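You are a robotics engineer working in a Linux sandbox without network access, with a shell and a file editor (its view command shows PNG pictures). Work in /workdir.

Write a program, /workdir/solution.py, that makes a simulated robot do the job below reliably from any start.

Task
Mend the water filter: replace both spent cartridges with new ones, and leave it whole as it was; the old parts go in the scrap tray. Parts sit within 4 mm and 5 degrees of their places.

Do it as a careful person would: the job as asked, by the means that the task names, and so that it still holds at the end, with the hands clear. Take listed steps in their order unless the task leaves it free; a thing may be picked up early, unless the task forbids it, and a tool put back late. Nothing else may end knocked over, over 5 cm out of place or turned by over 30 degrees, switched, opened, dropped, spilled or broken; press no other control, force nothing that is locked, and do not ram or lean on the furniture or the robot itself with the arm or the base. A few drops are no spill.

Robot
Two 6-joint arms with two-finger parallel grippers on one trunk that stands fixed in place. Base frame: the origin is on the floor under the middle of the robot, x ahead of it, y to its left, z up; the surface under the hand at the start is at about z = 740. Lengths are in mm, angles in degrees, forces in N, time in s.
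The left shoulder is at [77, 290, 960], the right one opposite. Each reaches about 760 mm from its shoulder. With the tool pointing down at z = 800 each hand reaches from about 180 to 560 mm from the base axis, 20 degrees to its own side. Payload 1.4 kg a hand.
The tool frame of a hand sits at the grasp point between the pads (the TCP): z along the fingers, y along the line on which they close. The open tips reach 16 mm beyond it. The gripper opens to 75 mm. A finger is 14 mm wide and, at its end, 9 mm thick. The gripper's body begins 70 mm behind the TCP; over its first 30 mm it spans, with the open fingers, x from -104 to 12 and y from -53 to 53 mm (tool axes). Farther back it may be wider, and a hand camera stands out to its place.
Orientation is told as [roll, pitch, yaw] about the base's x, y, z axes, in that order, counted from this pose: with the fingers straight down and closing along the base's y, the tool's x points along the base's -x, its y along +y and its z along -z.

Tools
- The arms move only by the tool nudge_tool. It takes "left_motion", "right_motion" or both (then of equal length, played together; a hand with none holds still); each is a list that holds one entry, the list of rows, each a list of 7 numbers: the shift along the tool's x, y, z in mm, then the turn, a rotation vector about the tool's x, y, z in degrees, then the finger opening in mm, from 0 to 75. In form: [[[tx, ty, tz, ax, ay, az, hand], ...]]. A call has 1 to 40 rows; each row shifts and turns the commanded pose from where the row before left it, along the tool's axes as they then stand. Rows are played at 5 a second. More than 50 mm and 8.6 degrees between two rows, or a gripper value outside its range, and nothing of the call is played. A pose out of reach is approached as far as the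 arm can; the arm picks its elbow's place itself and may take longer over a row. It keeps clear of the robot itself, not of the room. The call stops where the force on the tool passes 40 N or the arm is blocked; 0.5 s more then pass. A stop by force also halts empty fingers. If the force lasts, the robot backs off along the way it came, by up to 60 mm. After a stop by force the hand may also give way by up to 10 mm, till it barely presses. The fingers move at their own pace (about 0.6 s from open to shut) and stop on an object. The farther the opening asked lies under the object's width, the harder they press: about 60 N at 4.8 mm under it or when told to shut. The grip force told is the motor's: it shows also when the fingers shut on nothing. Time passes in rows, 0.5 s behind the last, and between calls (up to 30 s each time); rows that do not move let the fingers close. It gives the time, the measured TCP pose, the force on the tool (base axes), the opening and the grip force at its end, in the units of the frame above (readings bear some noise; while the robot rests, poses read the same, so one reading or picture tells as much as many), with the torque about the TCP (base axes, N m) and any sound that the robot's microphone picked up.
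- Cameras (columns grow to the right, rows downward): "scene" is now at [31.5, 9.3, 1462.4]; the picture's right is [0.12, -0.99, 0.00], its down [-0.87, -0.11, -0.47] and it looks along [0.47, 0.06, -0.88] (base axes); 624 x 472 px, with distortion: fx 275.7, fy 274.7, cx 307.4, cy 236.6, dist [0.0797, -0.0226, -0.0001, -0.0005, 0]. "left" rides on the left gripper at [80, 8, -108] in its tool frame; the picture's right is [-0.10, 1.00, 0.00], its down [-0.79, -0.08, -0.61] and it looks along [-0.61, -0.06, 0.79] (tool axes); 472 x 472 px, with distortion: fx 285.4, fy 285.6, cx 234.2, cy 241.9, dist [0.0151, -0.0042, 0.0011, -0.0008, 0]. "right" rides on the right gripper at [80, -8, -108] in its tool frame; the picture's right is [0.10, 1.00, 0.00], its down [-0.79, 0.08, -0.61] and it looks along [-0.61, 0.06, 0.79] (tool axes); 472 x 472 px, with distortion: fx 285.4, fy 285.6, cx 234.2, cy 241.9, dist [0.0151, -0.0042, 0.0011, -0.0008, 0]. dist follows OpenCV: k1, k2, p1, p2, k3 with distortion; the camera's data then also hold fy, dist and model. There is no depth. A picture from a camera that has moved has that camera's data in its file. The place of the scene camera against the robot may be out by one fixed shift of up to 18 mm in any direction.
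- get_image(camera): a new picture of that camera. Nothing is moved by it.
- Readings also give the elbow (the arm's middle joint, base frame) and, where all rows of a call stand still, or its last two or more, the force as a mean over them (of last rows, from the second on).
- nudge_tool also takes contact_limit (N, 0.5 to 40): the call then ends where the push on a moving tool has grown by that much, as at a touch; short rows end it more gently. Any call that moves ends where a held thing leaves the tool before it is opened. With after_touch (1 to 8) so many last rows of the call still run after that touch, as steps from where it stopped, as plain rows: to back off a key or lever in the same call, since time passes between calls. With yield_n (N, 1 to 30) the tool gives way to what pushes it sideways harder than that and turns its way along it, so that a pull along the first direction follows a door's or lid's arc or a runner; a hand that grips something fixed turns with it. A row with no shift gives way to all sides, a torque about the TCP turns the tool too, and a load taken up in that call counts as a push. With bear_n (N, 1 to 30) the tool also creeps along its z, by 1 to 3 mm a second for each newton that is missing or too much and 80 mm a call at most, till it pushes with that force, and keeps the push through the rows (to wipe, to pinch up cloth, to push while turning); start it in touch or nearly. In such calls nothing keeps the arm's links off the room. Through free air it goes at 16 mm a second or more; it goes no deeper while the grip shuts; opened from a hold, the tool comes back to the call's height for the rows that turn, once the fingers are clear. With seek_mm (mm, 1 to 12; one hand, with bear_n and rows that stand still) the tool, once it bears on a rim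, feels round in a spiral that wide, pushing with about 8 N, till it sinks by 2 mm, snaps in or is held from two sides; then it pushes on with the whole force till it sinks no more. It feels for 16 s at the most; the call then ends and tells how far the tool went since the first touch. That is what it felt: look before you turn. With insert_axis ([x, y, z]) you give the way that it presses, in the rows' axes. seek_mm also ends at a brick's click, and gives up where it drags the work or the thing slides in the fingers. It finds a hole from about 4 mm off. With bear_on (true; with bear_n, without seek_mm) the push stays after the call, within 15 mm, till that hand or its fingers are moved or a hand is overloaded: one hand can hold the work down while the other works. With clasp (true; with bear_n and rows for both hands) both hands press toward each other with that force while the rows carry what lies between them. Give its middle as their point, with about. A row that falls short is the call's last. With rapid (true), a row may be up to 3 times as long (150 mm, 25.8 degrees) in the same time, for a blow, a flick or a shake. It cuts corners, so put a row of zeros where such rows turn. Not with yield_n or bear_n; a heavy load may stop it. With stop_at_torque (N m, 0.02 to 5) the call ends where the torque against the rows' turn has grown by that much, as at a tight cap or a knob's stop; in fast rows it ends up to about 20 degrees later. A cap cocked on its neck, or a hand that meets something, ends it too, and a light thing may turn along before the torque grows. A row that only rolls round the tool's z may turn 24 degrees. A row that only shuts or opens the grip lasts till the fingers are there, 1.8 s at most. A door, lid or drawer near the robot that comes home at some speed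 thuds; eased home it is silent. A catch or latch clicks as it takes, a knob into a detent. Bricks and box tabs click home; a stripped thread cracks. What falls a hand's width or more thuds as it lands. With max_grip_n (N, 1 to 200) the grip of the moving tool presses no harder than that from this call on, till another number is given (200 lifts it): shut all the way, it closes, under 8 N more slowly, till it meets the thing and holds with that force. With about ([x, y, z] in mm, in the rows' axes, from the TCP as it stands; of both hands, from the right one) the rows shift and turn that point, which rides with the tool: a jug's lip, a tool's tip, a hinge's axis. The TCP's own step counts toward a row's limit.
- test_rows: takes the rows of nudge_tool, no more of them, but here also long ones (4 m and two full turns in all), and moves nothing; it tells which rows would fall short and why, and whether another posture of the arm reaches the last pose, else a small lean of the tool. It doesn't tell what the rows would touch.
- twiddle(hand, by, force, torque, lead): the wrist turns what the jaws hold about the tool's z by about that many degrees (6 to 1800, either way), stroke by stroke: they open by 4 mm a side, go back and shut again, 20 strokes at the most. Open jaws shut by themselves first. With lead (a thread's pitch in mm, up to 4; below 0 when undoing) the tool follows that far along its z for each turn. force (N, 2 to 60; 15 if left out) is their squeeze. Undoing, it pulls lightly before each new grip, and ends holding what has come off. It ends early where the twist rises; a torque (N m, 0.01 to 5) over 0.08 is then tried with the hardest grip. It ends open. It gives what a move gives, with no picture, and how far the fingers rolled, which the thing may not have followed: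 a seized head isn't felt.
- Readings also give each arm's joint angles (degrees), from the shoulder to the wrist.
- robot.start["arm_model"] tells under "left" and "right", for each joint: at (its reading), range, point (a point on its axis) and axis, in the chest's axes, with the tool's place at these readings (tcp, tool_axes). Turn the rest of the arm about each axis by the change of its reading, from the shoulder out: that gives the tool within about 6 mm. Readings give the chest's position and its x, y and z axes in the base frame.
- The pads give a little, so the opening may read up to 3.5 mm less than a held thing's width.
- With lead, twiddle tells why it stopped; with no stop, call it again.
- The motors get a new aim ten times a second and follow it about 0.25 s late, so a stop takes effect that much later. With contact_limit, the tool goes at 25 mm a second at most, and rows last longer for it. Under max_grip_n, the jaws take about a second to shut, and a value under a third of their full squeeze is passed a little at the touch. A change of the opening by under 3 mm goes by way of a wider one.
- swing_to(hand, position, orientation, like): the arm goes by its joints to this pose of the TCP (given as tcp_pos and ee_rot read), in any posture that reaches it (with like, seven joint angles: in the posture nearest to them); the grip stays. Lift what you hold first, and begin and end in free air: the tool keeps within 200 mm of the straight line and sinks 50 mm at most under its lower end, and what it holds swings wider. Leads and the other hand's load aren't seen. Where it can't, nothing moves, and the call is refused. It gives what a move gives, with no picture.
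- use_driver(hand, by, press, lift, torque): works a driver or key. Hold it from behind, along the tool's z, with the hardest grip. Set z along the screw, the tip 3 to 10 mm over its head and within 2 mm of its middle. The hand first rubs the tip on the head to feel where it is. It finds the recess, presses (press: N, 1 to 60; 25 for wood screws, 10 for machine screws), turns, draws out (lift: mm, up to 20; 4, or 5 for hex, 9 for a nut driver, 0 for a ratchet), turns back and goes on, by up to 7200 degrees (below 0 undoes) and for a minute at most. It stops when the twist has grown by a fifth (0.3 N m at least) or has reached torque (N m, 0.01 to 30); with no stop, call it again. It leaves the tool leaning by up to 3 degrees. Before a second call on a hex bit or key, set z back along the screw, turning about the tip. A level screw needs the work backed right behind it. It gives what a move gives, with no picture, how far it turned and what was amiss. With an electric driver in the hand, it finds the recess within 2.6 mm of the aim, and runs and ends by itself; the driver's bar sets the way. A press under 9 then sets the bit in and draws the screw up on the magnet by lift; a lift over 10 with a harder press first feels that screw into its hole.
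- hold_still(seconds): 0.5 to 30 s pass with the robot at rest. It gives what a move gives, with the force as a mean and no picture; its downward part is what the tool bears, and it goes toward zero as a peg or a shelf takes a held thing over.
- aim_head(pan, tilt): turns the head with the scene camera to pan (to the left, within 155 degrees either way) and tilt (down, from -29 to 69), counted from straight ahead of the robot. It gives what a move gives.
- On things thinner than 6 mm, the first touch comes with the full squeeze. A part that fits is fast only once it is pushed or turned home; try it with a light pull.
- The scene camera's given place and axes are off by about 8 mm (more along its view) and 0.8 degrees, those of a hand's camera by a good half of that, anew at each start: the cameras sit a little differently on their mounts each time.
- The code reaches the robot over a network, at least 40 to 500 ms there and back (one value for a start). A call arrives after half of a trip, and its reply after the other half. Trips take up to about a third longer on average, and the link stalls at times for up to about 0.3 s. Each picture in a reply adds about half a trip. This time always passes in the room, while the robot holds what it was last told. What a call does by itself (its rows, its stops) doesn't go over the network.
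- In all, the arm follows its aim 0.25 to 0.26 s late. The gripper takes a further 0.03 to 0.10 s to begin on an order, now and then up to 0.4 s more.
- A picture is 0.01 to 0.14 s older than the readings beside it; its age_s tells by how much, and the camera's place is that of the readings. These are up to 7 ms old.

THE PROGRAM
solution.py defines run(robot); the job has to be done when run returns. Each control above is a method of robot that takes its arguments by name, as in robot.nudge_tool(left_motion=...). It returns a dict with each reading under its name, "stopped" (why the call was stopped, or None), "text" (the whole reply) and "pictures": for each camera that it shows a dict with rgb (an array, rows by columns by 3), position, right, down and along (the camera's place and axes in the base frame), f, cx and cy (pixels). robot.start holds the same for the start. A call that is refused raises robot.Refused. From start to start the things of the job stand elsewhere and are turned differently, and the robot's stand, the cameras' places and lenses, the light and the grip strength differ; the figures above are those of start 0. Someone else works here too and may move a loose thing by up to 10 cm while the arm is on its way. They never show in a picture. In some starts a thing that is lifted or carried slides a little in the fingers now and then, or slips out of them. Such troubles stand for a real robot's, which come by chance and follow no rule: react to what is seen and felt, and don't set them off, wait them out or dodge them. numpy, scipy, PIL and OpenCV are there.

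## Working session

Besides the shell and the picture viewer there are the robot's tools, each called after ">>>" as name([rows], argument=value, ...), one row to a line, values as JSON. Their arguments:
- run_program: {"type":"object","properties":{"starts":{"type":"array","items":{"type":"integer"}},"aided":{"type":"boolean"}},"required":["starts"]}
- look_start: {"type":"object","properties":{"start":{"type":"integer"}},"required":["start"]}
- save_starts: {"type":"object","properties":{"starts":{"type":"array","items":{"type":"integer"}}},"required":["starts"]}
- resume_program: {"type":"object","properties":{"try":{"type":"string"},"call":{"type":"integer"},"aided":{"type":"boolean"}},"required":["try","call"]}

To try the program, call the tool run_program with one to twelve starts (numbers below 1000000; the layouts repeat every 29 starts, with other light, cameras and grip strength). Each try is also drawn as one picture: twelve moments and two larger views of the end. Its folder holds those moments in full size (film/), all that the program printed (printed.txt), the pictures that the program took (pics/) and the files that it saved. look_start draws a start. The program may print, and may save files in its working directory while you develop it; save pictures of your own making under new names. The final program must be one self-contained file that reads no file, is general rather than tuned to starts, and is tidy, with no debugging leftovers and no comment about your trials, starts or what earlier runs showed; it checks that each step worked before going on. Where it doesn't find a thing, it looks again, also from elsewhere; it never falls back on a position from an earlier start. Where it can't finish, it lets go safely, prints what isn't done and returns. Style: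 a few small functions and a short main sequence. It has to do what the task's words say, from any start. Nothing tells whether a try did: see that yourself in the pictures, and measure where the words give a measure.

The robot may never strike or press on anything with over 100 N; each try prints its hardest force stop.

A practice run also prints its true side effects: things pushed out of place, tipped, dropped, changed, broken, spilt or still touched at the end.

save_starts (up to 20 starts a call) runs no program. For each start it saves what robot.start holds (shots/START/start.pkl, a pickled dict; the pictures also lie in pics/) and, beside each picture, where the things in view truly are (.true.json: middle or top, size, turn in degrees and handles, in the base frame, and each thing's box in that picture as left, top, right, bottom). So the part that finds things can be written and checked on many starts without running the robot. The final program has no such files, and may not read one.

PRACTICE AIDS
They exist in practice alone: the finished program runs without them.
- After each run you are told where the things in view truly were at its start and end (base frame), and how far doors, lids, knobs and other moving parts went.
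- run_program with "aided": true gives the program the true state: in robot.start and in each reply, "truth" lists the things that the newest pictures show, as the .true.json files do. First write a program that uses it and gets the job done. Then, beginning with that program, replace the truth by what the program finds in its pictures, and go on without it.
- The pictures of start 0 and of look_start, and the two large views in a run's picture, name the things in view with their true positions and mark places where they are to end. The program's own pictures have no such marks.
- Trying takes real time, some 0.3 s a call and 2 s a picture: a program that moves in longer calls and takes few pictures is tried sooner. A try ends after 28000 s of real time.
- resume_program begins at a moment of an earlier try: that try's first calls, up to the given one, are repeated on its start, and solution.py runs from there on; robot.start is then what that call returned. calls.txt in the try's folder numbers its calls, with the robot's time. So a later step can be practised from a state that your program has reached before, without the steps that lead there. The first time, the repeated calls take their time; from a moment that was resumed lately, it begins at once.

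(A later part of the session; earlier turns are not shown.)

```bash
cd /workdir; cat src/p8.py
```

```text
# ---------------------------------------------------------------- handling
# A grip is a tool pose counted from the thing; passing is the cost of handing it on from there.
# A goal is a pose of the thing counted from its support; it comes down onto it from the height rise.

Grip = namedtuple("Grip", "cost pose width passing")
Goal = namedtuple("Goal", "cost support pose rise")
SPINS = np.array([turn(z=angle) for angle in range(0, 360, 15)])
ASIDES = (0, -8, 8, -17, 17)
STANDING = shift(z=100.5)
THICKNESS = 43
MAKESHIFT = 8
FAR = 340
RISE, HOOD_RISE = 55, 126


def hood_grips():
    """By the ends or by the flanks of the handle; the odd tilts serve a hood that has fallen over."""
    tilts = [(tilt, abs(tilt - 25) / 30) for tilt in range(10, 61, 10)]
    tilts += [(tilt, MAKESHIFT) for tilt in (-50, -40, 75, 90)]
    return [Grip(cost + extra, tool_at((0, 0, 135), heading, tilt) @ shift(z=-7), width, np.inf)
            for heading, width, cost in ((90, 59, 0), (-90, 59, 0), (0, 13, 0.5), (180, 13, 0.5))
            for tilt, extra in tilts]


def cartridge_grips():
    """Under the cap, best so deep that it has room to slide; or round the middle, which suits one that lies.

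    In a deep grip at a large tilt, the hand would hide the cap from its camera.
    """
    high = [Grip(cost + abs(tilt - 35) / 30, tool_at((0, 0, -depth), 0, tilt) @ shift(x=2), THICKNESS, 12)
            for depth, cost, most in ((27, 0, 45), (14, 0.9, 70)) for tilt in (15, 25, 35, 45, 55, 70) if tilt <= most]
    low = [Grip(1.5, tool_at((0, 0, -50), 0, sign * tilt) @ shift(2, 0, -4), THICKNESS, 6)
           for tilt in (50, 65, 80, 95, 110, 125) for sign in (1, -1)]
    return high + low


def grips(name):
    """The ways to hold a thing, and the turns about its axis that leave it the same."""
    return (hood_grips(), SPINS[:1]) if name == "hood" else (cartridge_grips(), SPINS)


def opening_for(width):
    return min(width + 19, 75)


def second_grips(name, held, costs):
    """The (cost, grip, spin) with which another hand can take hold of a thing that sits at this pose in a hand."""
    holds, spins = grips(name)
    ours = [solid for pose in backed(np.eye(4), 0, 35) for solid in hand_bulk(pose, opening_for(THICKNESS))]
    options = [(cost + crowding(gap(ours, hand_bulk(held @ spin @ grip.pose, opening_for(THICKNESS)))), grip, spin)
               for grip, cost in zip(holds, costs) if cost < np.inf for spin in spins]
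    return [option for option in options if option[0] < np.inf]


def offers(side):
    """Tool poses in which a hand may hold a thing out to the other one."""
    points = list(itertools.product((340, 420), (-80, 0, 80), (990, 1050)))
    ways = itertools.product(points, range(-90, 1, 30), range(10, 91, 20), range(-120, 121, 30))
    return np.array([tool_at(point, heading * SIDES[side], tilt) @ turn(z=roll)
                     for point, heading, tilt, roll in ways])


def shoves(place):
    """Ways to slide or turn a lying hood: the places that it passes, and the (point, turn) of the pushing fingers."""
    middle = shift(*apply(place, (0, 0, 62))[:2], TABLE) @ turn(z=bearing(place[:3, 2]))
    for side, sense, size in itertools.product(range(0, 360, 90), (-1, 0, 1), (25, 50, 75)):
        face = middle @ turn(z=side)
        pivot = face @ shift(y=-100 * sense)
        steps = [turn(z=sense * step) if sense else shift(x=-1.5 * step) for step in np.linspace(0, size, 6)]
        motions = pivot @ np.array(steps) @ inv(pivot)
        pushes = [face @ shift(100, 45 * sense, 58), *(motions @ face @ shift(72, 45 * sense, 58))]
        pushes = [shift(z=RISE) @ pushes[0], *pushes, shift(z=RISE) @ pushes[-1]]
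        yield motions @ place, [(push[:3, 3], to_six(inv(face) @ push)[5] - sense * size / 2) for push in pushes]


def delivery(room, grip, width, goals):
    """The cost of the best goal for a thing held with this grip, and its index."""
    places = {support: room.map.place(support) for support in {goal.support for goal in goals}}
    paths = backed([places[goal.support] @ goal.pose @ grip for goal in goals], 0, 70, 0)
    paths[:, 2, 2, 3] += goals[0].rise
    return room.best([goal.cost for goal in goals], paths, opening_for(width) - 6)


class Job:
    """Finds things, picks them up and puts them down. One thing is handled at a time."""

    def __init__(self, robot):
        self.robot, self.map = robot, Map(robot.start)
        self.sight = Sight(robot, self.map)
        self.arms = {side: Arm(robot, self.map, side) for side in SIDES}
        self.troubles, self.grip, self.origin, self.eyes = 0, None, None, []

    def whim(self, *shape):
        """Costs by chance, so that a step is tried in another way after each trouble."""
        return CHANCE.random(shape) * 0.6 * self.troubles

    def room(self, side, without=None):
        """The room of an arm while the other one rests."""
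        return Room(self.map, side, without, [REST[OTHER[side]]])

    def face(self, side, point, aside=0, others=None, distance=0):
        """Aim a hand's camera at a point, with the other arm at these poses or at rest; gives whether it could."""
        heading = bearing(point - shoulder(side)) + aside
        views = list(itertools.product((0, 12, 25, 40, 55), (170, 220, 280, 340), (-40, -20, 0, 20, 40)))
        poses = [tool_at(point, heading + swing, tilt) @ shift(0.4 * (back - 170), 0, -back)
                 for tilt, back, swing in views]
        costs = np.abs(np.array(views) - (40 if others else 25, distance, 0)) @ (1 / 30, 1 / 100, 1 / 20)
        costs += 2 * self.whim(len(views))
        index = Room(self.map, side, None, others or [REST[OTHER[side]]]).best(costs, backed(poses, 0, -30), 75)[1]
        if index is not None:
            if not others:
                self.arms[OTHER[side]].rest()
            self.arms[side].travel(poses[index])
        return index is not None

    def nearest_free(self, point):
        """The hand to look at a point with: an empty one, if there is one."""
        return min(SIDES, key=lambda side: (bool(self.map.load(side)), norm(point - shoulder(side))))

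    def outlooks(self, names):
        """Bring a camera to one viewpoint after the other, and name it."""
        known = [name for name in names if name in self.map.carrier]
        points = [apply(self.map.place(name), kind_of(name).looks[0][0].mean(0)) for name in known]
        for point, distance in itertools.product(points, (0, FAR)):
            if self.face(self.nearest_free(point), point, distance=distance):
                yield self.nearest_free(point)
        for arm in self.arms.values():
            arm.rest()
        yield "scene"
        table = box((330, 530), (220, 20, -200, -430, -660), [TABLE + 40])
        points += sorted(table, key=lambda spot: norm(spot - points[0]) if points else -spot[1])
        aside, distance = ((0, FAR), (35, 0), (-35, FAR))[self.troubles % 3]
        for point in points:
            if self.face(self.nearest_free(point), point, aside, distance=distance):
                yield self.nearest_free(point)

    def find(self, *names):
        """Look around until the map is sure of these things."""
        def missing():
            return [name for name in names if name not in self.map.carrier or name in self.sight.doubted]

        outlooks = self.outlooks(missing())
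        for stray in itertools.count(190, 30):
            if not missing():
                return
            camera = next(outlooks, None)
            if not camera:
                raise Trouble("not found: " + ", ".join(missing()))
            self.sight.look(camera, missing(), stray)

    def watch(self, name):
        """Look with the cameras that are on the work; gives whether a thing was seen."""
        seen = {name} & {thing for camera in self.eyes for thing in self.sight.look(camera, [name])}
        self.sight.doubted -= seen
        return bool(seen)

    def home_in(self, arm, aim, stages, name):
        """Go through the poses aim(stage), looking after each one that a thing is where it was taken to be."""
        watched = "filter" if self.map.carrier.get(name) == "filter" else name
        for stage in stages:
            pose = aim(stage)
            arm.move(pose)
            arm.settle(pose, max(1.2, stage / 20))
            if not self.watch(watched) and watched and stage == stages[0]:
                self.sight.doubted.add(watched)
            miss = to_six(inv(pose) @ aim(stage))
            if watched in self.sight.doubted or norm(miss[:3]) > 10 + stage / 8 or norm(miss[3:]) > 10:
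                raise Trouble(f"{watched} is not where it was")

    def grasp(self, arm, name, grip, spin):
        """Close a hand on a thing."""
        def aim(back):
            return self.map.place(name) @ spin @ grip.pose @ shift(z=-back)

        arm.jaws(opening_for(grip.width))
        arm.travel(aim(80))
        self.eyes = [arm.side]
        self.home_in(arm, aim, (80, 35), name)
        arm.move(aim(0), 10)
        arm.settle(aim(0), 1.2)
        self.grip = grip
        arm.jaws(0)
        if abs(self.map.width[arm.side] - grip.width) > 4:
            arm.jaws(opening_for(grip.width))
            self.sight.doubted.add(name)
            raise Trouble(f"the hand did not get hold of {name}")
        self.map.take(name, arm.side, grip.pose)

    def onward(self, side, name, goals):
        """What it costs a hand to bring a thing to its goals, for each grip."""
        room = self.room(side, name)
        return np.array([grip.cost + delivery(room, grip.pose, grip.width, goals)[0] for grip in grips(name)[0]])

    def over_filter(self, name):
        return norm((self.map.place(name) - self.map.place("filter"))[:2, 3]) < 70

    def holds(self, side, name, rise, onward):
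        """Each (cost, grip, spin) with which a hand may take a thing where it is, lift it and get it to its goals.

        A cartridge that lies against something is met off its middle, so that a finger rolls it clear.
        """
        (holds, spins), room = grips(name), self.room(side, name)
        if name != "hood" and lean(self.map.place(name)) > 75:
            spins = np.vstack([spins @ shift(y=aside) for aside in ASIDES])
        for grip, rest in zip(holds, onward[side]):
            paths = backed(self.map.place(name) @ spins @ grip.pose, 0, 40, 80, 0)
            paths[:, 3, 2, 3] += rise
            costs = norm(spins[:, :3, 3], axis=1) / 3 + self.whim(len(spins))
            cost, index = room.best(costs, paths, opening_for(grip.width))
            if cost < np.inf and rest > grip.passing:
                takers = second_grips(name, inv(grip.pose), onward[OTHER[side]])
                rest = min([rest] + [grip.passing + taker[0] for taker in takers])
            cost += rest + self.whim()
            if cost < np.inf:
                yield cost, grip, spins[index]

    def pick(self, name, goals):
        """Take a thing with the hand and grip that suit both where it is and where it is to go."""
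        self.find(name)
        rise = HOOD_RISE if name == "hood" and self.over_filter(name) else RISE
        onward = {side: self.onward(side, name, goals) for side in SIDES}
        options = [(*hold, side) for side in SIDES for hold in self.holds(side, name, rise, onward)]
        if not options:
            if name == "hood" and lean(self.map.place(name)) > 60:
                self.shove_hood(onward)
            self.sight.doubted.add(name)
            raise Trouble(f"no hand can take {name}")
        _, grip, spin, side = min(options, key=lambda option: option[0])
        self.arms[OTHER[side]].rest()
        self.grasp(self.arms[side], name, grip, spin)
        self.origin = Goal(MAKESHIFT, None, self.map.place(name), rise)
        self.lift(self.arms[side], rise)

    def prospect(self, room, places, onward):
        """The cost of sliding the hood through these places: it is to end on the table, where it can be taken."""
        others = self.map.bulk(set(self.map.carrier) - {"hood"})
        gaps = np.array([gap([apply(place, solid) for solid in kind_of("hood").bulk], others) for place in places])
        middle = apply(places[-1], (0, 0, 70))
        if gaps.min() < min(gaps[0], 0) - 12 or self.sight.bareness(middle, 55) < 0.75:
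            return np.inf
        taking = room.best(onward, backed([places[-1] @ grip.pose for grip in hood_grips()], 0, 40, 80), 75)[0]
        remote = abs(norm((middle - shoulder(room.side))[:2]) - 400) / 20
        return min(taking, 35) + remote + np.clip(15 - gaps, 0, None).mean() / 2 + self.whim()

    def shove_hood(self, onward):
        """Push a hood that no hand can take as it lies to where one can, or at least out into the open."""
        middle = apply(self.map.place("hood"), (0, 0, 70))
        arm = self.arms[self.nearest_free(middle)]
        if self.face(arm.side, middle):
            self.sight.look(arm.side, ["hood"])
        room, heading, options = self.room(arm.side, "hood"), bearing(middle - shoulder(arm.side)), []
        for places, pushes in shoves(self.map.place("hood")):
            cost = self.prospect(room, places, onward[arm.side])
            for swing, tilt in itertools.product((-45, 0, 45), (8, 22, 34)):
                path = [tool_at(point, heading + swing, tilt) @ turn(z=-angle) @ shift(x=6) for point, angle in pushes]
                options.append((cost, places[-1], path))
        costs, ends, paths = map(np.array, zip(*options))
        index = room.best(costs, paths, 0)[1]
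        if index is not None:
            arm.jaws(2)
            arm.travel(paths[index, 0])
            self.sight.doubted.add("hood")
            for pose in paths[index, 1:]:
                arm.move(pose, 8)
            self.map.set("hood", np.full(6, 6), ends[index])
            arm.jaws(75)

    def lift(self, arm, rise):
        """Lift what a hand has just taken straight up; a cartridge in its socket needs a pull."""
        start = arm.pose()
        self.touch()
        for height in (25, rise):
            arm.move(shift(z=height) @ start, 8)
        if arm.pose()[2, 3] - start[2, 3] < rise - 20:
            raise Trouble(f"{arm.held()} does not come up")

    def meeting(self, giver, taker, name, goals):
        """The best pose for a giving hand, with the grip and spin for the taking one."""
        held = self.map.pose(name)
        pairs = second_grips(name, held, self.onward(taker, name, goals))
        poses = offers(giver)
        takes = np.array([held @ spin @ grip.pose for _, grip, spin in pairs]).reshape(-1, 4, 4)
        paths = backed(poses[:, None] @ takes, 0, 40, 80)
        room, own = self.room(giver), backed(poses, 0, 80)
        costs = np.array([pair[0] for pair in pairs]) + self.whim(*paths.shape[:2])
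        ranks = room.strain(own).max(1) + (costs + self.room(taker).strain(paths).max(2)).min(1, initial=np.inf)
        best = np.inf, None
        for k in np.argsort(ranks)[:80]:
            if ranks[k] < best[0] - 0.5:
                first = room.best(0, own[k:k + 1], 75, self.arms[giver].load())[0]
                beside = Room(self.map, taker, name, [poses[k]])
                cost, index = beside.best(costs[k] + first, paths[k], opening_for(THICKNESS))
                best = (cost, (poses[k], *pairs[index][1:])) if cost < best[0] else best
        if best[0] == np.inf:
            raise Trouble(f"{name} cannot be passed to the other hand")
        return best[1]

    def hand_over(self, name, goals):
        """Pass a cartridge to the other hand, in the air over the table."""
        giver = self.arms[self.map.carrier[name]]
        taker = self.arms[OTHER[giver.side]]
        pose, grip, spin = self.meeting(giver.side, taker.side, name, goals)
        taker.rest()
        giver.travel(pose)
        self.sight.look(giver.side)
        self.grasp(taker, name, grip, spin)
        giver.jaws(opening_for(THICKNESS))
        giver.move(giver.pose() @ shift(z=-80))

    def deliverer(self, name, goals):
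        """Get a thing into a hand that reaches one of its goals; gives the arm and that goal."""
        if not goals:
            raise Trouble(f"there is no place for {name}")
        if self.map.carrier.get(name) not in SIDES:
            self.pick(name, goals)
        for passes_left in (2, 1, 0):
            arm = self.arms[self.map.carrier[name]]
            self.sight.look(arm.side)
            index = delivery(self.room(arm.side), inv(self.map.pose(name)), self.grip.width, goals)[1]
            if index is not None:
                return arm, goals[index]
            if not passes_left or name == "hood":
                raise Trouble(f"{name} cannot be brought to its place")
            self.hand_over(name, goals)

    def bring(self, name, goals, stages):
        """Bring a thing down over its best goal, through these heights; gives the arm and its aim by height.

        Over the filter or the tray, the other hand's camera watches from the side.
        """
        arm, goal = self.deliverer(name, goals)

        def aim(height):
            return shift(z=height) @ self.map.place(goal.support) @ goal.pose @ inv(self.map.pose(name))

        self.arms[OTHER[arm.side]].rest()
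        arm.travel(aim(goal.rise))
        self.eyes, point = [arm.side], apply(shift(z=-20) @ aim(0) @ self.map.pose(name), foot_of(name) + (0, 0, 70))
        if goal.support and self.face(OTHER[arm.side], point, 0, [aim(goal.rise), aim(0), aim(0) @ shift(z=-70)]):
            self.eyes.append(OTHER[arm.side])
        self.home_in(arm, aim, (goal.rise, *stages), goal.support)
        return arm, aim

    def touch(self):
        """Allow for the filter or the tray being nudged by a thing in a hand."""
        held = self.map.bulk(self.map.load("left") + self.map.load("right"))
        for name in ("filter", "tray"):
            if held and gap(self.map.bulk([name]), held) < 15:
                self.map.loosen(name, NUDGED)

    def release(self, arm):
        """Open a hand, draw it back and look at what it let go of."""
        name = arm.held()
        self.touch()
        self.map.let_go(name)
        arm.jaws(opening_for(self.grip.width) - 6)
        arm.move(arm.pose() @ shift(z=-70))
        if not self.watch(name):
            self.sight.doubted.add(name)
        self.find(name)

    def set_down(self, name, goals):
        """Put a thing down at one of its goals, and let go once it bears there."""
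        arm, aim = self.bring(name, goals, [15])
        if abs(arm.press(aim, -3, [3])) > 7:
            self.sight.bare[norm((GRID - self.map.place(name)[:3, 3])[:, :2], axis=1) < 40] = False
            raise Trouble(f"{name} does not come to rest where it should")
        self.release(arm)

    def lose(self, name):
        """Take it that a thing which has slipped out of a hand is somewhere under it."""
        fall = np.vstack(self.map.bulk([name]))[:, 2].min() - TABLE - HOOD_SEAT[2, 3] * self.over_filter(name)
        self.map.set(name, np.full(6, 6), shift(z=-fall) @ self.map.place(name))
        self.sight.doubted.add(name)

    def recover(self):
        """After a trouble: note what has slipped away and get the hands clear."""
        self.touch()
        for arm in self.arms.values():
            arm.anchor()
            if arm.opening == 0:
                arm.jaws(0)
            if arm.held() and abs(self.map.width[arm.side] - self.grip.width) > 4:
                self.lose(arm.held())
            if not arm.held() and arm.opening == 0:
                arm.jaws(opening_for(self.grip.width))
            arm.back_off()
```

```bash
cd /workdir; cat fuzz4.py; cat sim.py; for s in 0 3 7; do timeout 200 python3 fuzz4.py $s 2>&1 | tail -3 | cut -c1-600; done
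```

```text
"""kinematic test: a hood that lies on its side"""
from fuzz import *
def trial(seed):
    P=layout(seed);g=np.random.default_rng(seed+999);t=P['tray'][:3,3];n='hood'
    def G_(p): return min(gap(blk(n,p),blk(b,P[b])) for b in P)
    while 1:
        h=g.uniform(-180,180) if g.random()<.5 else g.normal(-30,30)
        p=shift(*t+(g.uniform(100,250),g.uniform(-380,-100),29.3))@turn(z=h+90)@turn(x=90)@shift(z=-65)
        if p[1,0]>0: p=p@turn(z=180)
        if G_(p)>0: break
    sim.true_poses=lambda i:P
    def run(robot):
        job=lib.Job(robot);job.sight.look('scene')
        for a in job.arms.values(): a.rest()
        job.map.set('hood',np.zeros(6),p);job.sight.bare&=~((abs(GRID[:,0]-t[0])<86)&(abs(GRID[:,1]-t[1])<71))
        job.sight.bare|=(GRID[:,0]>t[0]-130)&(GRID[:,0]<t[0]+330)&(GRID[:,1]<t[1]-72)
        d=lambda p:'%s h%.0f'%(apply(p,(0,0,65))[:2].round(),bearing(p[:3,2]))
        job.notes.append('seed %d tray %s at %s:'%(seed,t[:2],d(p)))
        job.map.set('spent 1',np.zeros(6),shift(*t+(-40,46,26))@turn(x=-90))
        for k in range(8):
            job.troubles=k+1;job.sight.doubted.clear()
            try: (put_on_hood if seed%2 else park_hood)(job);job.notes.append('OK%d'%k);break
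            except Trouble as e: job.notes.append('[%s]'%(d(job.map.place('hood')) if 'no hand' in str(e) else e))
        else: job.notes.append('FAIL');return
        if seed%2==0:
            for k in range(9):
                job.troubles=k
                try: put_on_hood(job);job.notes.append('ON%d'%k);break
                except Trouble as e: job.notes.append('x')
            else: job.notes.append('FAIL')
    lib.run=run;sim.main(0)
for s in (range(int(A[1]),int(A[2])) if A[0]=='r' else map(int,A)): trial(s)
"""kinematic test of the planner on true layouts"""
from off import *
import os
def true_poses(i):
    T=lay.things(i);g=lambda n:[t for t in T if t['name']==n];P={}
    h=g('filter hood')[0];P['filter']=shift(*h['centre'][:2],740)@turn(z=h['yaw'])
    t=g('scrap tray');P['tray']=shift(*t[0]['centre'][:2],740)@turn(z=t[0]['yaw'])
    old=pickle.load(open(f'v/poses{i}.pkl','rb')) if os.path.exists(f'v/poses{i}.pkl') else {}
    fix=P['filter']@inv(old['filter']) if old else None
    for n,k in(('leaflet','filter leaflet'),('holder','cartridge holder')):
        t=g(k)
        if t: P[n]=shift(*t[0]['centre'][:2],740)@turn(z=t[0]['yaw'])
        elif n in old: P[n]=fix@old[n]
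        elif n=='leaflet': P[n]=shift(h['centre'][0]+215,h['centre'][1],740)@turn(z=-90)
    for k,t in enumerate(g('fresh cartridge')):
        p=shift(*t['centre'])@shift(z=46)
        if t['tilt']>5:
            o=min((old[n] for n in FRESH),key=lambda o:norm(apply(o,(0,0,-46))-t['centre']));p=o.copy();p[:3,3]+=t['centre']-apply(o,(0,0,-46))
        P[FRESH[k]]=p
    return P
class SimRobot:
    class Refused(Exception): pass
    def __init__(s,start): s.start=start
class SimSight(Sight):
    def check_camera(s,side): return True
    def look(s,camera,wanted=(),stray=0):
        if camera!="scene" and len(s.job.eyes)==2 and camera==s.job.eyes[1] and not s.job.notes[-1].startswith("eye") and s.map.load(s.job.eyes[0]): p=s.map.place(camera);s.job.notes.append("eye t%.0f h%.0f"%(180-lean(p),bearing(p[:3,2])))
        m=s.map;s.job.looks+=1;s.tuned|=set(SIDES)
        if not m.carrier:
            for n,p in s.P.items(): m.set(n,np.zeros(6),p)
            for n,p in MOUNTED.items(): m.set(n,np.zeros(6),m.place('filter')@p,'filter')
            f=s.P['filter'][:3,3];t=s.P['tray'][:3,3]
            s.bare=(GRID[:,0]>f[0]-120)&(GRID[:,0]<f[0]+300)&(GRID[:,1]<f[1]+380)&(GRID[:,1]>t[1]-350)
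        return list(m.carrier)
class SimArm(Arm):
    def follow(s,goals,fine=1):
        s.job.rows+=len(goals)+3;s.job.calls+=1
        for q in goals:
            if np.minimum(q-LOWEST,HIGHEST-q).min()<-3: print('   OUT OF RANGE',s.side,q);break
        s.map.joints[s.side]=goals[-1];return np.zeros(6)
    def anchor(s): pass
    def push(s,f,p): s.heard='snap';s.move(shift(z=-8*(f>4.5))@s.pose())
    def jaws(s,o):
        s.opening=o;s.job.rows+=4
        s.map.width[s.side]=o if o else s.job.nextw
def patch(job,V):
    og=job.grasp
    def grasp(arm,name,grip,spin):
        job.nextw=grip.width;p=job.map.place(name)@spin@grip.pose
        job.notes.append('%s:%s%s t%.0f h%.0f'%(name[:2],arm.side[0],'LOW' if grip.pose[2,3]<-40 and name!='hood' else 'w%d'%grip.width if name=='hood' else 'SH' if grip.pose[2,3]>-20 else 'M' if grip.pose[2,3]>-26 else '',180-lean(p),bearing(p[:3,2])))
        og(arm,name,grip,spin)
    job.grasp=grasp
    orl=job.release
    def release(arm):
        p=arm.pose();job.notes.append('->(%.0f,%.0f) t%.0f h%.0f l%.0f|'%(*p[:2,3],180-lean(p),bearing(p[:3,2]),lean(job.map.place(arm.held()))))
        n=arm.held();P=job.map.place(n)
        if n=='hood' : P[2,3]=770 if P[2,3]>750 else 740
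        elif n in FRESH: P[2,3]-=2
        else: P[2,3]+=4
        job.map.set(n,np.zeros(6),P,arm.side)
        orl(arm)
    job.release=release
_route=Room.route
def route(s,goal,opening,load):
    t=time.time()
    try: r=_route(s,goal,opening,load)
    except Trouble:
        p=s.map.place(s.side);print('   route fail',s.side,p[:3,3],'gap %.1f'%s.gap(p,opening,load),s.map.joints[s.side],'->',goal[:3,3],'gap %.1f'%s.gap(goal,opening,load),s.map.reading(s.side,goal));raise
    if VERB: print('   route',s.side,len(r),'%.1fs'%(time.time()-t),goal[:3,3],s.map.reading(s.side,goal))
    return r
Room.route=route
VERB='-v' in sys.argv
def persist(job,step,*names):
    try: step(job,*names)
    except Trouble as t: print('   FAIL',step.__name__,names,t);return str(t)
lib.persist=persist
def main(i,V=False):
    st=pickle.load(open(f'shots/{i}/start.pkl','rb'));lib.Sight,lib.Arm=SimSight,SimArm
    J=lib.Job;holder=[]
    def make(robot):
        job=J(robot);job.sight.P=true_poses(i);job.sight.job=job;job.rows=job.calls=job.looks=0;job.notes=[]
        for a in job.arms.values(): a.job=job
        patch(job,V);holder.append(job);return job
    lib.Job=make;t=time.time()
    lib.print=lambda *a:0
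    try: lib.run(SimRobot(st))
    finally: lib.Job=J
    job=holder[0];print(i,'%.0fs rows %d looks %d'%(time.time()-t,job.rows,job.looks),' '.join(job.notes),flush=True)
    return job
if __name__=='__main__':
    for i in [int(a) for a in sys.argv[1:] if a!='-v']: main(i)
0 20s rows 246 looks 9 seed 0 tray [ 485. -240.] at [ 692. -410.] h-45: [[ 727. -387.] h-70] [[ 752. -423.] h-45] [[ 752. -423.] h-45] [[ 752. -423.] h-45] [[ 752. -423.] h-45] [[ 752. -423.] h-45] [[ 752. -423.] h-45] [[ 752. -423.] h-45] FAIL
0 18s rows 192 looks 9 seed 3 tray [ 485. -340.] at [ 613. -686.] h20: [[ 656. -682.] h-5] [[ 656. -682.] h-5] [[ 656. -682.] h-5] [[ 656. -682.] h-5] [[ 656. -682.] h-5] [[ 656. -682.] h-5] [[ 656. -682.] h-5] [[ 656. -682.] h-5] FAIL
0 19s rows 255 looks 9 seed 7 tray [ 485. -240.] at [ 630. -553.] h36: [[ 660. -531.] h36] [[ 691. -559.] h61] [[ 691. -559.] h61] [[ 691. -559.] h61] [[ 691. -559.] h61] [[ 691. -559.] h61] [[ 691. -559.] h61] [[ 691. -559.] h61] FAIL
```

```bash
cd /workdir; cat src/p6.py src/p9.py
```

```text
# ---------------------------------------------------------------- planning

FURNITURE = [box((-500, 1200), (-1500, 1500), (0, TABLE)), box((-70, 168), (-445, 445), (0, 890)),
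             box((-70, 70), (-55, 55), (0, 1500))]
UNSEEN = {"filter": box((150, 900), (-900, 900), (0, 920)), "leaflet": box((590, 900), (-900, 900), (0, 1500))}
OTHER = {"left": "right", "right": "left"}
DETOURS = [(25, 10, 0), (55, 15, 0), (55, 45, 0), (125, 0, 0), (125, 0, 35), (170, 30, 35), (25, 90, 0), (160, 130, 0)]
CHANCE = np.random.default_rng(0)


class Room:
    """What an arm has to keep clear of: furniture, things (without one), the other arm (at these poses)."""

    def __init__(self, world, side, without=None, others=None):
        self.map, self.side = world, side
        solids = FURNITURE + [UNSEEN[name] for name in UNSEEN if name not in world.carrier]
        solids += world.bulk([name for name in world.carrier if name != without and world.carrier[name] != side])
        normals = np.vstack([ConvexHull(solid).equations[:, :3] for solid in solids if len(solid) <= 8])
        self.directions = np.vstack([DIRECTIONS, np.unique(-normals.round(3), axis=0)])
        for pose in others or [world.place(OTHER[side])]:
            solids += arm_bulk(OTHER[side], pose, world.width[OTHER[side]])
        self.bottoms = -extents(solids, -self.directions)

    def gap(self, pose, opening, load=()):
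        """The room around the arm at this tool pose, and around the solids that it holds."""
        *solids, upper_arm = arm_bulk(self.side, pose, opening)
        reaches = extents(solids + [apply(pose, solid) for solid in load], self.directions)
        return min((self.bottoms[None] - reaches[:, None]).max(2).min(), gap([apply(pose, CAMERA)], [upper_arm]))

    def strain(self, poses):
        """The cost of tool poses for nearing the joints' limits and for a twisted wrist; infinite beyond reach."""
        q = angles(self.side, inv(self.map.foot(self.side)) @ poses) - self.map.numbers(self.side + " joints")
        slack = np.minimum(q - LOWEST, HIGHEST - q)
        limits = (6 / (np.abs(slack) + 4) + np.clip(15 - slack, 0, 15) ** 2 / 40).sum(-1)
        twist = (((q[..., 4:] - (90, 0)) / (70, 140)) ** 2).sum(-1)
        return np.where(slack.min(-1) < 1.5, np.inf, limits + twist)

    def best(self, costs, paths, opening, load=()):
        """The cheapest of several paths of tool poses, as (cost, index); the cost is infinite if none will do."""
        costs, best = costs + self.strain(paths).max(1), (np.inf, None)
        for index in np.argsort(costs):
            room = 20.0
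            for pose in paths[index]:
                if costs[index] + crowding(room) < best[0]:
                    room = min(room, self.gap(pose, opening, load))
            if costs[index] + crowding(room) < best[0]:
                best = costs[index] + crowding(room), index
        return best

    def route(self, goal, opening, load):
        """Joint readings that lead from where the arm is to a tool pose, with as much room as can be had."""
        ends = [self.map.joints[self.side], self.map.reading(self.side, goal)]
        poses = [self.map.tool(self.side, q) for q in ends]
        tight = [(pose[:3, 3], min(self.gap(pose, opening, load), 35)) for pose in poses]

        def free(start, end, share):
            steps = joint_steps(start, end, 2.0)
            for q in steps[::-4] + steps[-3::-4] + steps[-2::-2]:
                pose = self.map.tool(self.side, q)
                need = min([35] + [room + 0.25 * max(norm(pose[:3, 3] - point) - 15, 0) for point, room in tight])
                if self.gap(pose, opening, load) < min(need * share, need - 2):
                    return False
            return True

        for share in (0.75, 0.5, 0.3):
            branches = [[ends[0]]], [[ends[1]]]
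            for via in self.detours(*ends):
                paths = [next((path + [via] for path in known if free(path[-1], via, share)), None)
                         for known in branches]
                if all(paths):
                    stops = paths[0] + paths[1][-2::-1]
                    return [q for leg in zip(stops, stops[1:]) for q in joint_steps(*leg, 4.5)] or ends[1:]
                for path, known in zip(paths, branches):
                    known += [path] if path else []
        raise Trouble(f"the {self.side} arm finds no free way")

    def detours(self, start, end):
        """Postures to go by: the start itself, then ones over the straight way, then ones beside it.

        Those come first that keep a load low and over the table; with the fingers raised, the arm reaches higher.
        """
        yield start
        way = [self.map.tool(self.side, q) for q in np.linspace(start, end, 11)]
        level = max(way[0][2, 3], way[-1][2, 3])
        poses = [shift(-back, 0, level + up - pose[2, 3]) @ pose @ turn(y=-raised)
                 for up, back, raised in DETOURS for pose in (way[5], way[0], way[-1])]
        poses += [shift(*CHANCE.uniform((-0.8, -0.7, 0), (0.3, 0.7, 1)) * size)
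                  @ way[np.clip(CHANCE.integers(-5, 15), 0, 10)] for size in range(60, 260, 4)]
        for pose in poses:
            yield np.clip(self.map.reading(self.side, pose), LOWEST + 2, HIGHEST - 2)


def crowding(room):
    """The cost of having only so much room."""
    return np.inf if room < 2 else max(12 / room - 0.6, 0)


def joint_steps(start, end, step):
    """Postures from start to end, without the start; the wrist may turn faster than the arm."""
    count = int(np.ceil(np.max(np.abs(end - start) / (1, 1, 1, 1.5, 1.5, 1.8)) / step))
    return [start + (end - start) * k / count for k in range(1, count + 1)]


# ----------------------------------------------------------------- the job

SEARCH = [(0, 0), (-3, 0), (3, 0), (0, -3), (0, 3), (-6, 0), (6, 0)]
HOOD_HOME = Goal(0, "filter", HOOD_SEAT, HOOD_RISE)
TRIES = 9
REGRIP = (2, 4)


def survey(job):
    """Find everything, and let each hand learn its errors by looking at the filter."""
    checked = {side: job.sight.check_camera(side) for side in SIDES}
    for arm in job.arms.values():
        arm.rest()
    job.sight.look("scene", ["tray", "filter", "leaflet", "holder"] + FRESH)
    job.find("filter")
    for side, aside in itertools.product(SIDES, (-25, 25)):
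        if job.face(side, apply(job.map.place("filter"), (0, 0, 60)), aside):
            checked[side] = checked[side] or job.sight.check_camera(side)
            job.sight.look(side, ["filter", "leaflet", "holder", "tray"] + FRESH)
    if not job.sight.tuned.issuperset(SIDES):
        raise Trouble("a hand's camera does not find the filter")
    job.arms["right"].rest()
    job.sight.look("right", ["tray"])
    job.find("tray", "leaflet", *FRESH)


def free_spots(job, name):
    """Goals on the bare table, well away from everything else."""
    others = job.map.bulk(set(job.map.carrier) - {name})
    radius, stance = (75, np.eye(4)) if name == "hood" else (25, STANDING)
    edge, spots = max(job.map.place(other)[1, 3] for other in ("filter", "holder") if other in job.map.carrier), []
    for point in GRID[np.all(GRID[:, :2] % 40 == 0, axis=1) & (GRID[:, 1] < edge)]:
        if job.sight.bareness(point, radius + 20) > 0.95:
            room = gap([lathe((radius, 0), (radius, 140), count=12) + point], others)
            spots += [(100 / room + norm(point - job.map.place("filter")[:3, 3]) / 400, *point)] if room > 20 else []
    return [Goal(cost, None, shift(*point) @ spin @ stance, RISE)
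            for cost, *point in sorted(spots)[:25] for spin in SPINS[::2]]


def hood_spots(job):
    """Free spots for the hood; those are best from which a hand can easily put it back."""
    onward = {side: job.onward(side, "hood", [HOOD_HOME]) for side in SIDES}
    rooms, holds = [job.room(side) for side in SIDES], np.array([grip.pose for grip in hood_grips()])

    def way_back(goal):
        paths = backed(goal.pose @ holds, 0, 90)
        return min((room.strain(paths).max(1) + onward[room.side]).min() for room in rooms)

    return [goal._replace(cost=goal.cost + np.clip(way_back(goal), 3, 15)) for goal in free_spots(job, "hood")]


def tray_spots(job, name):
    """Goals in the tray: a cartridge leans on its low edge so that it lies down in a free lane, or it stands."""
    others = [apply(inv(job.map.place("tray")), solid) for solid in job.map.bulk(set(job.map.carrier) - {name})]

    def room(pose):
        return gap([apply(pose, solid) for solid in kind_of(name).bulk], others)

    goals = []
    for angle, back, lane in ((90, 35, 38), (-90, 35, 38), (0, 27, 50), (180, 27, 50)):
        for side, slant in itertools.product((-1, 0, 1), (50, 62, 75)):
            foot = turn(z=angle) @ shift(-back, side * lane, 4.5)
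            pose, lying = (foot @ turn(y=tip) @ shift(-21.6, 0, 84) for tip in (slant, 90))
            squeeze = max(0, 2 - room(pose), -room(lying))
            cost = (75 - slant) / 40 + 2 * (side == 0) + 0.5 * (back < 30) + squeeze / 3
            goals += [Goal(cost, "tray", pose @ spin, RISE) for spin in SPINS[::12] if squeeze < 9]
    spots = [shift(x, y, 4.5) @ STANDING for x in (-37, 0, 37) for y in (-52, 0, 52)]
    return goals + [Goal(5 + max(0, 3 - room(spot)) / 2, "tray", spot @ spin, RISE)
                    for spot in spots if room(spot) > -11 for spin in SPINS[::2]]


def offset(job, name, seat):
    """How far a part is from a seat on the filter: aside and up in mm, and in degrees."""
    miss = inv(job.map.place("filter") @ seat) @ job.map.place(name)
    spun = abs((bearing(miss[:3, 0]) + 90) % 180 - 90) if name == "hood" else 0
    return norm(miss[:2, 3]), abs(miss[2, 3]), max(lean(miss), spun)


def mount(job, name, seats):
    """Note that a part now sits on the filter, if the pictures bear that out."""
    seat = min(seats, key=lambda seat: offset(job, name, seat))
    if np.greater(offset(job, name, seat), (5, 4.5, 3)).any():
        raise Trouble(f"{name} does not sit right")
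    job.map.set(name, np.zeros(6), job.map.place("filter") @ seat, "filter")


def put_back(job, name):
    """Set a held thing down on a free spot, or else where it was taken from."""
    job.set_down(name, free_spots(job, name) + [job.origin])


def park_hood(job):
    job.set_down("hood", hood_spots(job))
    if lean(job.map.place("hood")) > 8:
        raise Trouble("the hood does not stand upright")


def take_off_hood(job):
    job.find("hood")
    room = gap(job.map.bulk(["hood"]), job.map.bulk(set(job.map.carrier) - {"hood"}))
    if job.map.carrier["hood"] or room < 60:
        park_hood(job)


def scrap(job, name):
    def in_tray():
        x, y, z = apply(inv(job.map.place("tray")) @ job.map.place(name), (0, 0, -46))
        return not job.map.carrier[name] and abs(x) < 55 and abs(y) < 70 and z < 65

    job.find("tray", name)
    if not in_tray():
        job.set_down(name, tray_spots(job, name))
    if not in_tray():
        raise Trouble(f"{name} is not in the tray")


def press_home(job, arm, aim):
    """Press a cartridge in; gives whether it clicked. One that sinks in with no click needs a new grip."""
    if arm.press(aim, 8, (5, 9, 13, 17, 21, 25)) < 7 and "snap" not in arm.heard:
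        job.release(arm)
        raise Trouble("the cartridge did not click")
    return "snap" in arm.heard


def lower_home(job, arm, aim):
    """Lower the hood over the plinth; gives whether it went all the way down."""
    return arm.press(aim, -5, [4]) < 5


def seat(job, name, seats, goals, stages, lower):
    """Bring a part onto the filter; where it lands beside its seat, try a little aside."""
    arm, aim = job.bring(name, goals, stages)
    for along, across in SEARCH:
        aside = shift(*apply(turn(z=bearing(arm.pose()[:3, 2])), (along, across, 0)))
        arm.move(aside @ aim(stages[-1]))
        arm.settle(aside @ aim(stages[-1]), 0.8, apply(job.map.pose(name), foot_of(name)))
        if lower(job, arm, lambda height: aside @ aim(height)):
            job.release(arm)
            return mount(job, name, seats)
        job.touch()
        arm.move(aside @ aim(stages[-1] + 8))
        job.watch("filter")
    raise Trouble(f"{name} does not go into its place")


def next_fresh(job):
    """The new cartridge to fit next: one that is on its way, else one that stands."""
    left = [name for name in FRESH if job.map.carrier[name] != "filter"]
    job.find("filter", *left)
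    begun = [name for name in left if job.map.carrier[name] or job.over_filter(name)]
    return min(begun or left, key=lambda name: lean(job.map.place(name)) > 20)


def install(job):
    name = next_fresh(job)
    if job.troubles in REGRIP and job.map.carrier[name] in SIDES:
        put_back(job, name)
    empty = [socket for socket in SOCKETS if all(offset(job, part, socket)[0] > 10 for part in job.map.load("filter"))]
    goals = [Goal(rank, "filter", socket @ spin, RISE) for rank, socket in enumerate(empty) for spin in SPINS]
    seat(job, name, empty, goals, [35, 22], press_home)


def put_on_hood(job):
    """Put the hood back the way round that it was; the other way is a last resort.

    It is first stood on the table if it has fallen over, or after repeated troubles.
    """
    job.find("filter", "hood")
    if job.troubles in REGRIP or lean(job.map.place("hood")) > 25:
        park_hood(job)
    goals = [HOOD_HOME]
    if job.troubles > min(REGRIP):
        goals.append(Goal(MAKESHIFT, "filter", HOOD_SEAT @ turn(z=180), HOOD_RISE))
    seat(job, "hood", [HOOD_SEAT], goals, [100, 50, 20], lower_home)


def persist(job, step, *names):
    """Do a step, and again after a trouble; gives the last trouble if it never worked."""
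    for count in range(TRIES):
        job.troubles = count
        try:
            if count:
                job.recover()
            return step(job, *names)
        except (Trouble, job.robot.Refused, ValueError, cv2.error) as trouble:
            reason = str(trouble)
    return reason


def let_go(job):
    """Set down whatever is still in a hand, and take the hands clear."""
    job.recover()
    for arm in job.arms.values():
        if arm.held():
            put_back(job, arm.held())
    for arm in job.arms.values():
        arm.rest()


def check_tray(job):
    for name in SPENT:
        scrap(job, name)


def run(robot):
    steps = [("find the parts", survey),
             ("take off the hood", take_off_hood),
             ("scrap the first spent cartridge", scrap, SPENT[0]),
             ("scrap the second spent cartridge", scrap, SPENT[1]),
             ("fit the first new cartridge", install),
             ("fit the second new cartridge", install),
             ("put the hood back", put_on_hood),
             ("check the tray", check_tray)]
    job = Job(robot)
    for done, (_, *step) in enumerate(steps):
        trouble = persist(job, *step)
        if trouble:
            print(f"Gave up: {trouble}. Not done: " + ", ".join(words for words, *_ in steps[done:]) + ".")
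            break
    trouble = persist(job, let_go)
    if trouble:
        print(f"The hands are not clear: {trouble}.")
```

```bash
cd /workdir; cat res_solution.py; cat ed.py; cat dev.py | head -120
```

```text
import sys;sys.path.insert(0,'/workdir')
import dev,pickle
def run(robot):
    m=pickle.load(open('/workdir/v/%s.pkl'%open('/workdir/v/which').read().strip(),'rb'))[0]
    dev.resume(robot,m,skip=('scrap','install','check_tray'))
def sub(f,a,b,n=1):
    f='/workdir/src/'+f+'.py' if '.' not in f else f
    s=open(f).read();assert s.count(a)>=1,('missing',a);assert n==0 or s.count(a)==n,('count',s.count(a),a);open(f,'w').write(s.replace(a,b))
def cut(f,a,b,new):
    f='/workdir/src/'+f+'.py' if '.' not in f else f
    s=open(f).read();i=s.index(a);j=s.index(b,i+1) if b else len(s);open(f,'w').write(s[:i]+new+s[j:])
"""development wrapper: logs calls, traces steps, saves overlays"""
from off import *
import os,traceback
def pack(r):
    r=dict(r)
    if r.get('pictures'): r['pictures']={c:{**p,'rgb':cv2.imencode('.png',p['rgb'])[1]} for c,p in r['pictures'].items()}
    return r
def unpack(r):
    r=dict(r)
    if r.get('pictures'): r['pictures']={c:{**p,'rgb':cv2.imdecode(p['rgb'],1)} for c,p in r['pictures'].items()}
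    return r
class Rec:
    def __init__(s,robot): s.r=robot;s.start=robot.start;s.Refused=robot.Refused;s.log=[('start',{},pack(robot.start))];s.last=robot.start;s.truth=None
    def __getattr__(s,n):
        def f(**k):
            if len(s.log)>G.limit: raise RuntimeError('call limit')
            try: r=getattr(s.r,n)(**k)
            except s.Refused as e: say('!! REFUSED',e);s.log.append((n,k,{'refused':str(e)}));raise
            s.log.append((n,k,pack(r)))
            if n!='get_image':
                s.last=r
                if r['stopped'] or r.get('heard') or 'reach' in r['text'] or 'short' in r['text']: say('!!',r['stopped'],r.get('heard'),r['text'][:300].split('time_s')[0].replace('\n',' ') if not r.get('heard') or r['stopped'] else '')
            if 'truth' in r: s.truth=r['truth']
            return r
        return f
    def save(s): pickle.dump(s.log,open('log.pkl','wb'));pickle.dump(G.states,open('states.pkl','wb'))
class G: states={};limit=450;rob=None;out=None;depth=0;ov=True;job=None
def say(*a):
    print('%3d %4.0f %s'%(len(G.rob.log)-1,G.rob.last['time_s'],' '*G.depth),*a,file=G.out,flush=True)
def ps(p): return '(%.0f,%.0f,%.0f t%.0f h%.0f)'%(*p[:3,3],180-lean(p),bearing(p[:3,2]))
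def hp(s): p=s.map.place('hood');return '%s h%.0f l%.0f'%(apply(p,(0,0,69.5)),bearing(p[:3,2]),lean(p))
def wrap(owner,name,before=None,after=None):
    f=getattr(owner,name)
    def g(*a,**k):
        if before: say(name,before(*a,**k))
        G.depth+=bool(before)
        try: r=f(*a,**k)
        except (Trouble,ValueError,cv2.error) as t:
            if before and not getattr(t,'said',0):
                say('TROUBLE',t if isinstance(t,Trouble) else 'CRASH '+repr(t));t.said=1
                if not isinstance(t,Trouble): traceback.print_exc()
            raise
        finally: G.depth-=bool(before)
        if after: say('='+name,after(r,*a,**k))
        return r
    g.__name__=name;setattr(owner,name,g)
def force(a): return 'F%s w%.1f'%(np.round(G.rob.last[a.side+'_wrist_force']).astype(int),a.map.width[a.side])
def miss(a,p): return '%s miss %s %s'%(a.side[0],a.pose()[:3,3]-p[:3,3],to_six(inv(p)@a.pose())[3:])+' '+force(a)
def looked(r,s,camera,wanted=(),stray=0):
    m=s.map;n=len(G.rob.log)-1
    if G.ov: cv2.imwrite('ov/%03d.jpg'%n,overlay(s,1),[1,88])
    d=[]
    for k in m.carrier:
        if k in r and m.carrier[k]!='filter':
            P=m.place(k);e=P[:3,3]-G.before[k][:3,3] if k in G.before else None
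            d.append(k[:2]+k[-1]+('NEW(%.0f,%.0f,%.0f l%.0f)'%(*P[:3,3],lean(P)) if e is None else '(%.0f,%.0f,%.0f|%.0f)'%(*e,norm(to_six(inv(P)@G.before[k])[3:5])) if norm(e)>1.5 else '')+('[in hand %s l%.0f]'%(inv(m.pose(k))[:3,3],lean(P)) if m.carrier[k] else ''))
    t=''
    if G.rob.truth:
        E=errors(m,G.rob.truth);c=E['filter'][0]*(1,1,0) if 'filter' in E else 0
        t=' ERR '+fmt({k:(e-c,a) for k,(e,a) in E.items() if k in r and (norm(e-c)>4 or abs(a)>2.5)})
    return camera+' '+' '.join(d)+(' DOUBT %s'%s.doubted if s.doubted else '')+t
def install():
    f=Sight.look
    def look(s,camera,wanted=(),stray=190):
        G.states[len(G.rob.log)]=pickle.dumps((s.map,s.doubted,camera,list(wanted)))
        G.before={k:s.map.place(k) for k in s.map.carrier};return f(s,camera,wanted,stray)
    Sight.look=look
    wrap(Sight,'look',None,looked);wrap(Sight,'check_camera',None,lambda r,s,side:'%s %s %s'%(side,r,s.map.mean[s.map.slot[side+' camera']]))
    for n in 'survey take_off_hood scrap install put_on_hood let_go'.split(): wrap(lib,n,lambda job,*a:(setattr(G,'job',job),' '.join(a))[1])
    wrap(lib,'mount',lambda job,name,seats:'%s %s'%(name,[np.round(offset(job,name,s),1) for s in seats]))
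    for n in 'pick hand_over'.split(): wrap(Job,n,lambda s,name,*a:name)
    wrap(Job,'grasp',lambda s,arm,name,grip,spin:'%s %s %s grip %s'%(arm.side,name,ps(s.map.place(name)@spin@grip.pose),ps(grip.pose)))
    wrap(Job,'release',lambda s,arm:'%s at %s lean %.0f'%(arm.held(),s.map.place(arm.held())[:3,3],lean(s.map.place(arm.held()))))
    wrap(Job,'recover',lambda s:'');wrap(Job,'shove_hood',lambda s,o:hp(s),lambda r,s,o:hp(s))
    wrap(Arm,'travel',None,lambda r,a,p:ps(p)+' '+miss(a,p));wrap(Arm,'move',None,lambda r,a,p,*k,**kk:ps(p)+' '+miss(a,p))
    wrap(Arm,'settle',None,lambda r,a,p,*k,**kk:miss(a,p));wrap(Arm,'jaws',None,lambda r,a,o:'%s %s'%(o,force(a)))
    wrap(Arm,'push',None,lambda r,a,f,*k:'%s z%.1f %s'%(f,a.pose()[2,3],force(a)))
install()
def main(robot,out=None,ov=True):
    G.rob=Rec(robot);G.out=out or open('trace.txt','w');G.ov=ov;os.makedirs('ov',exist_ok=True);t=time.process_time()
    try: lib.run(G.rob)
    except Exception: traceback.print_exc(file=G.out);traceback.print_exc(limit=-3)
    finally:
        if not out: G.rob.save();print(*[' '.join(l.split()[:1]+l.split()[3:])[:60]+';' for l in open('trace.txt') if 'TROUBLE' in l][:12])
        print('calls',len(G.rob.log),'t',G.rob.last['time_s'],'cpu %.0f'%(time.process_time()-t))
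class Replay:
    class Refused(Exception): pass
    class End(BaseException): pass
    def __init__(s,run,stop=None):
        s.L=pickle.load(open(f'/workdir/runs/{run}/log.pkl','rb'))[:stop and stop+1];s.start=unpack(s.L[0][2]);s.k=0
    def __getattr__(s,n):
        def f(**k):
            s.k+=1
            if s.k>=len(s.L): raise s.End()
            m,kk,r=s.L[s.k]
            if m!=n or set(kk)!=set(k) or n=='get_image' and kk!=k: print('DIVERGED at',s.k,n,m);raise s.End()
            if 'refused' in r: raise s.Refused(r['refused'])
            return unpack(r)
        return f
def replay(run,stop=None,quiet=True):
    os.chdir('/tmp')
    try: main(Replay(run,stop),open('/tmp/trace.txt','w') if quiet else sys.stdout,False)
    except Replay.End: pass
    os.chdir('/workdir');return G.job

def state(run,call):
    """a Sight as it was before the look at this call"""
    L=pickle.load(open(f'/workdir/runs/{run}/log.pkl','rb'));m,d,c,w=pickle.loads(pickle.load(open(f'/workdir/runs/{run}/states.pkl','rb'))[call])
    S=Sight(Fake(unpack(L[call][2])),m);S.doubted=d;S.tuned|=set(SIDES) if call>16 else set()
    class R: log=[0]*(call+1);last={'time_s':0};truth=L[call][2].get('truth')
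    G.rob=R;G.out=sys.stdout;G.ov=False
    return S,c,w

def resume(robot,m,bare=None,skip=(),stop=None):
    """go on from a resumed moment with a map from a traced run"""
    class Start:
        start=dict(robot.start)
    J=lib.Job
    def make(rob):
        job=J.__new__(J);job.robot=rob;job.map=m;job.sight=Sight(rob,m);job.sight.tuned|=set(SIDES)
```

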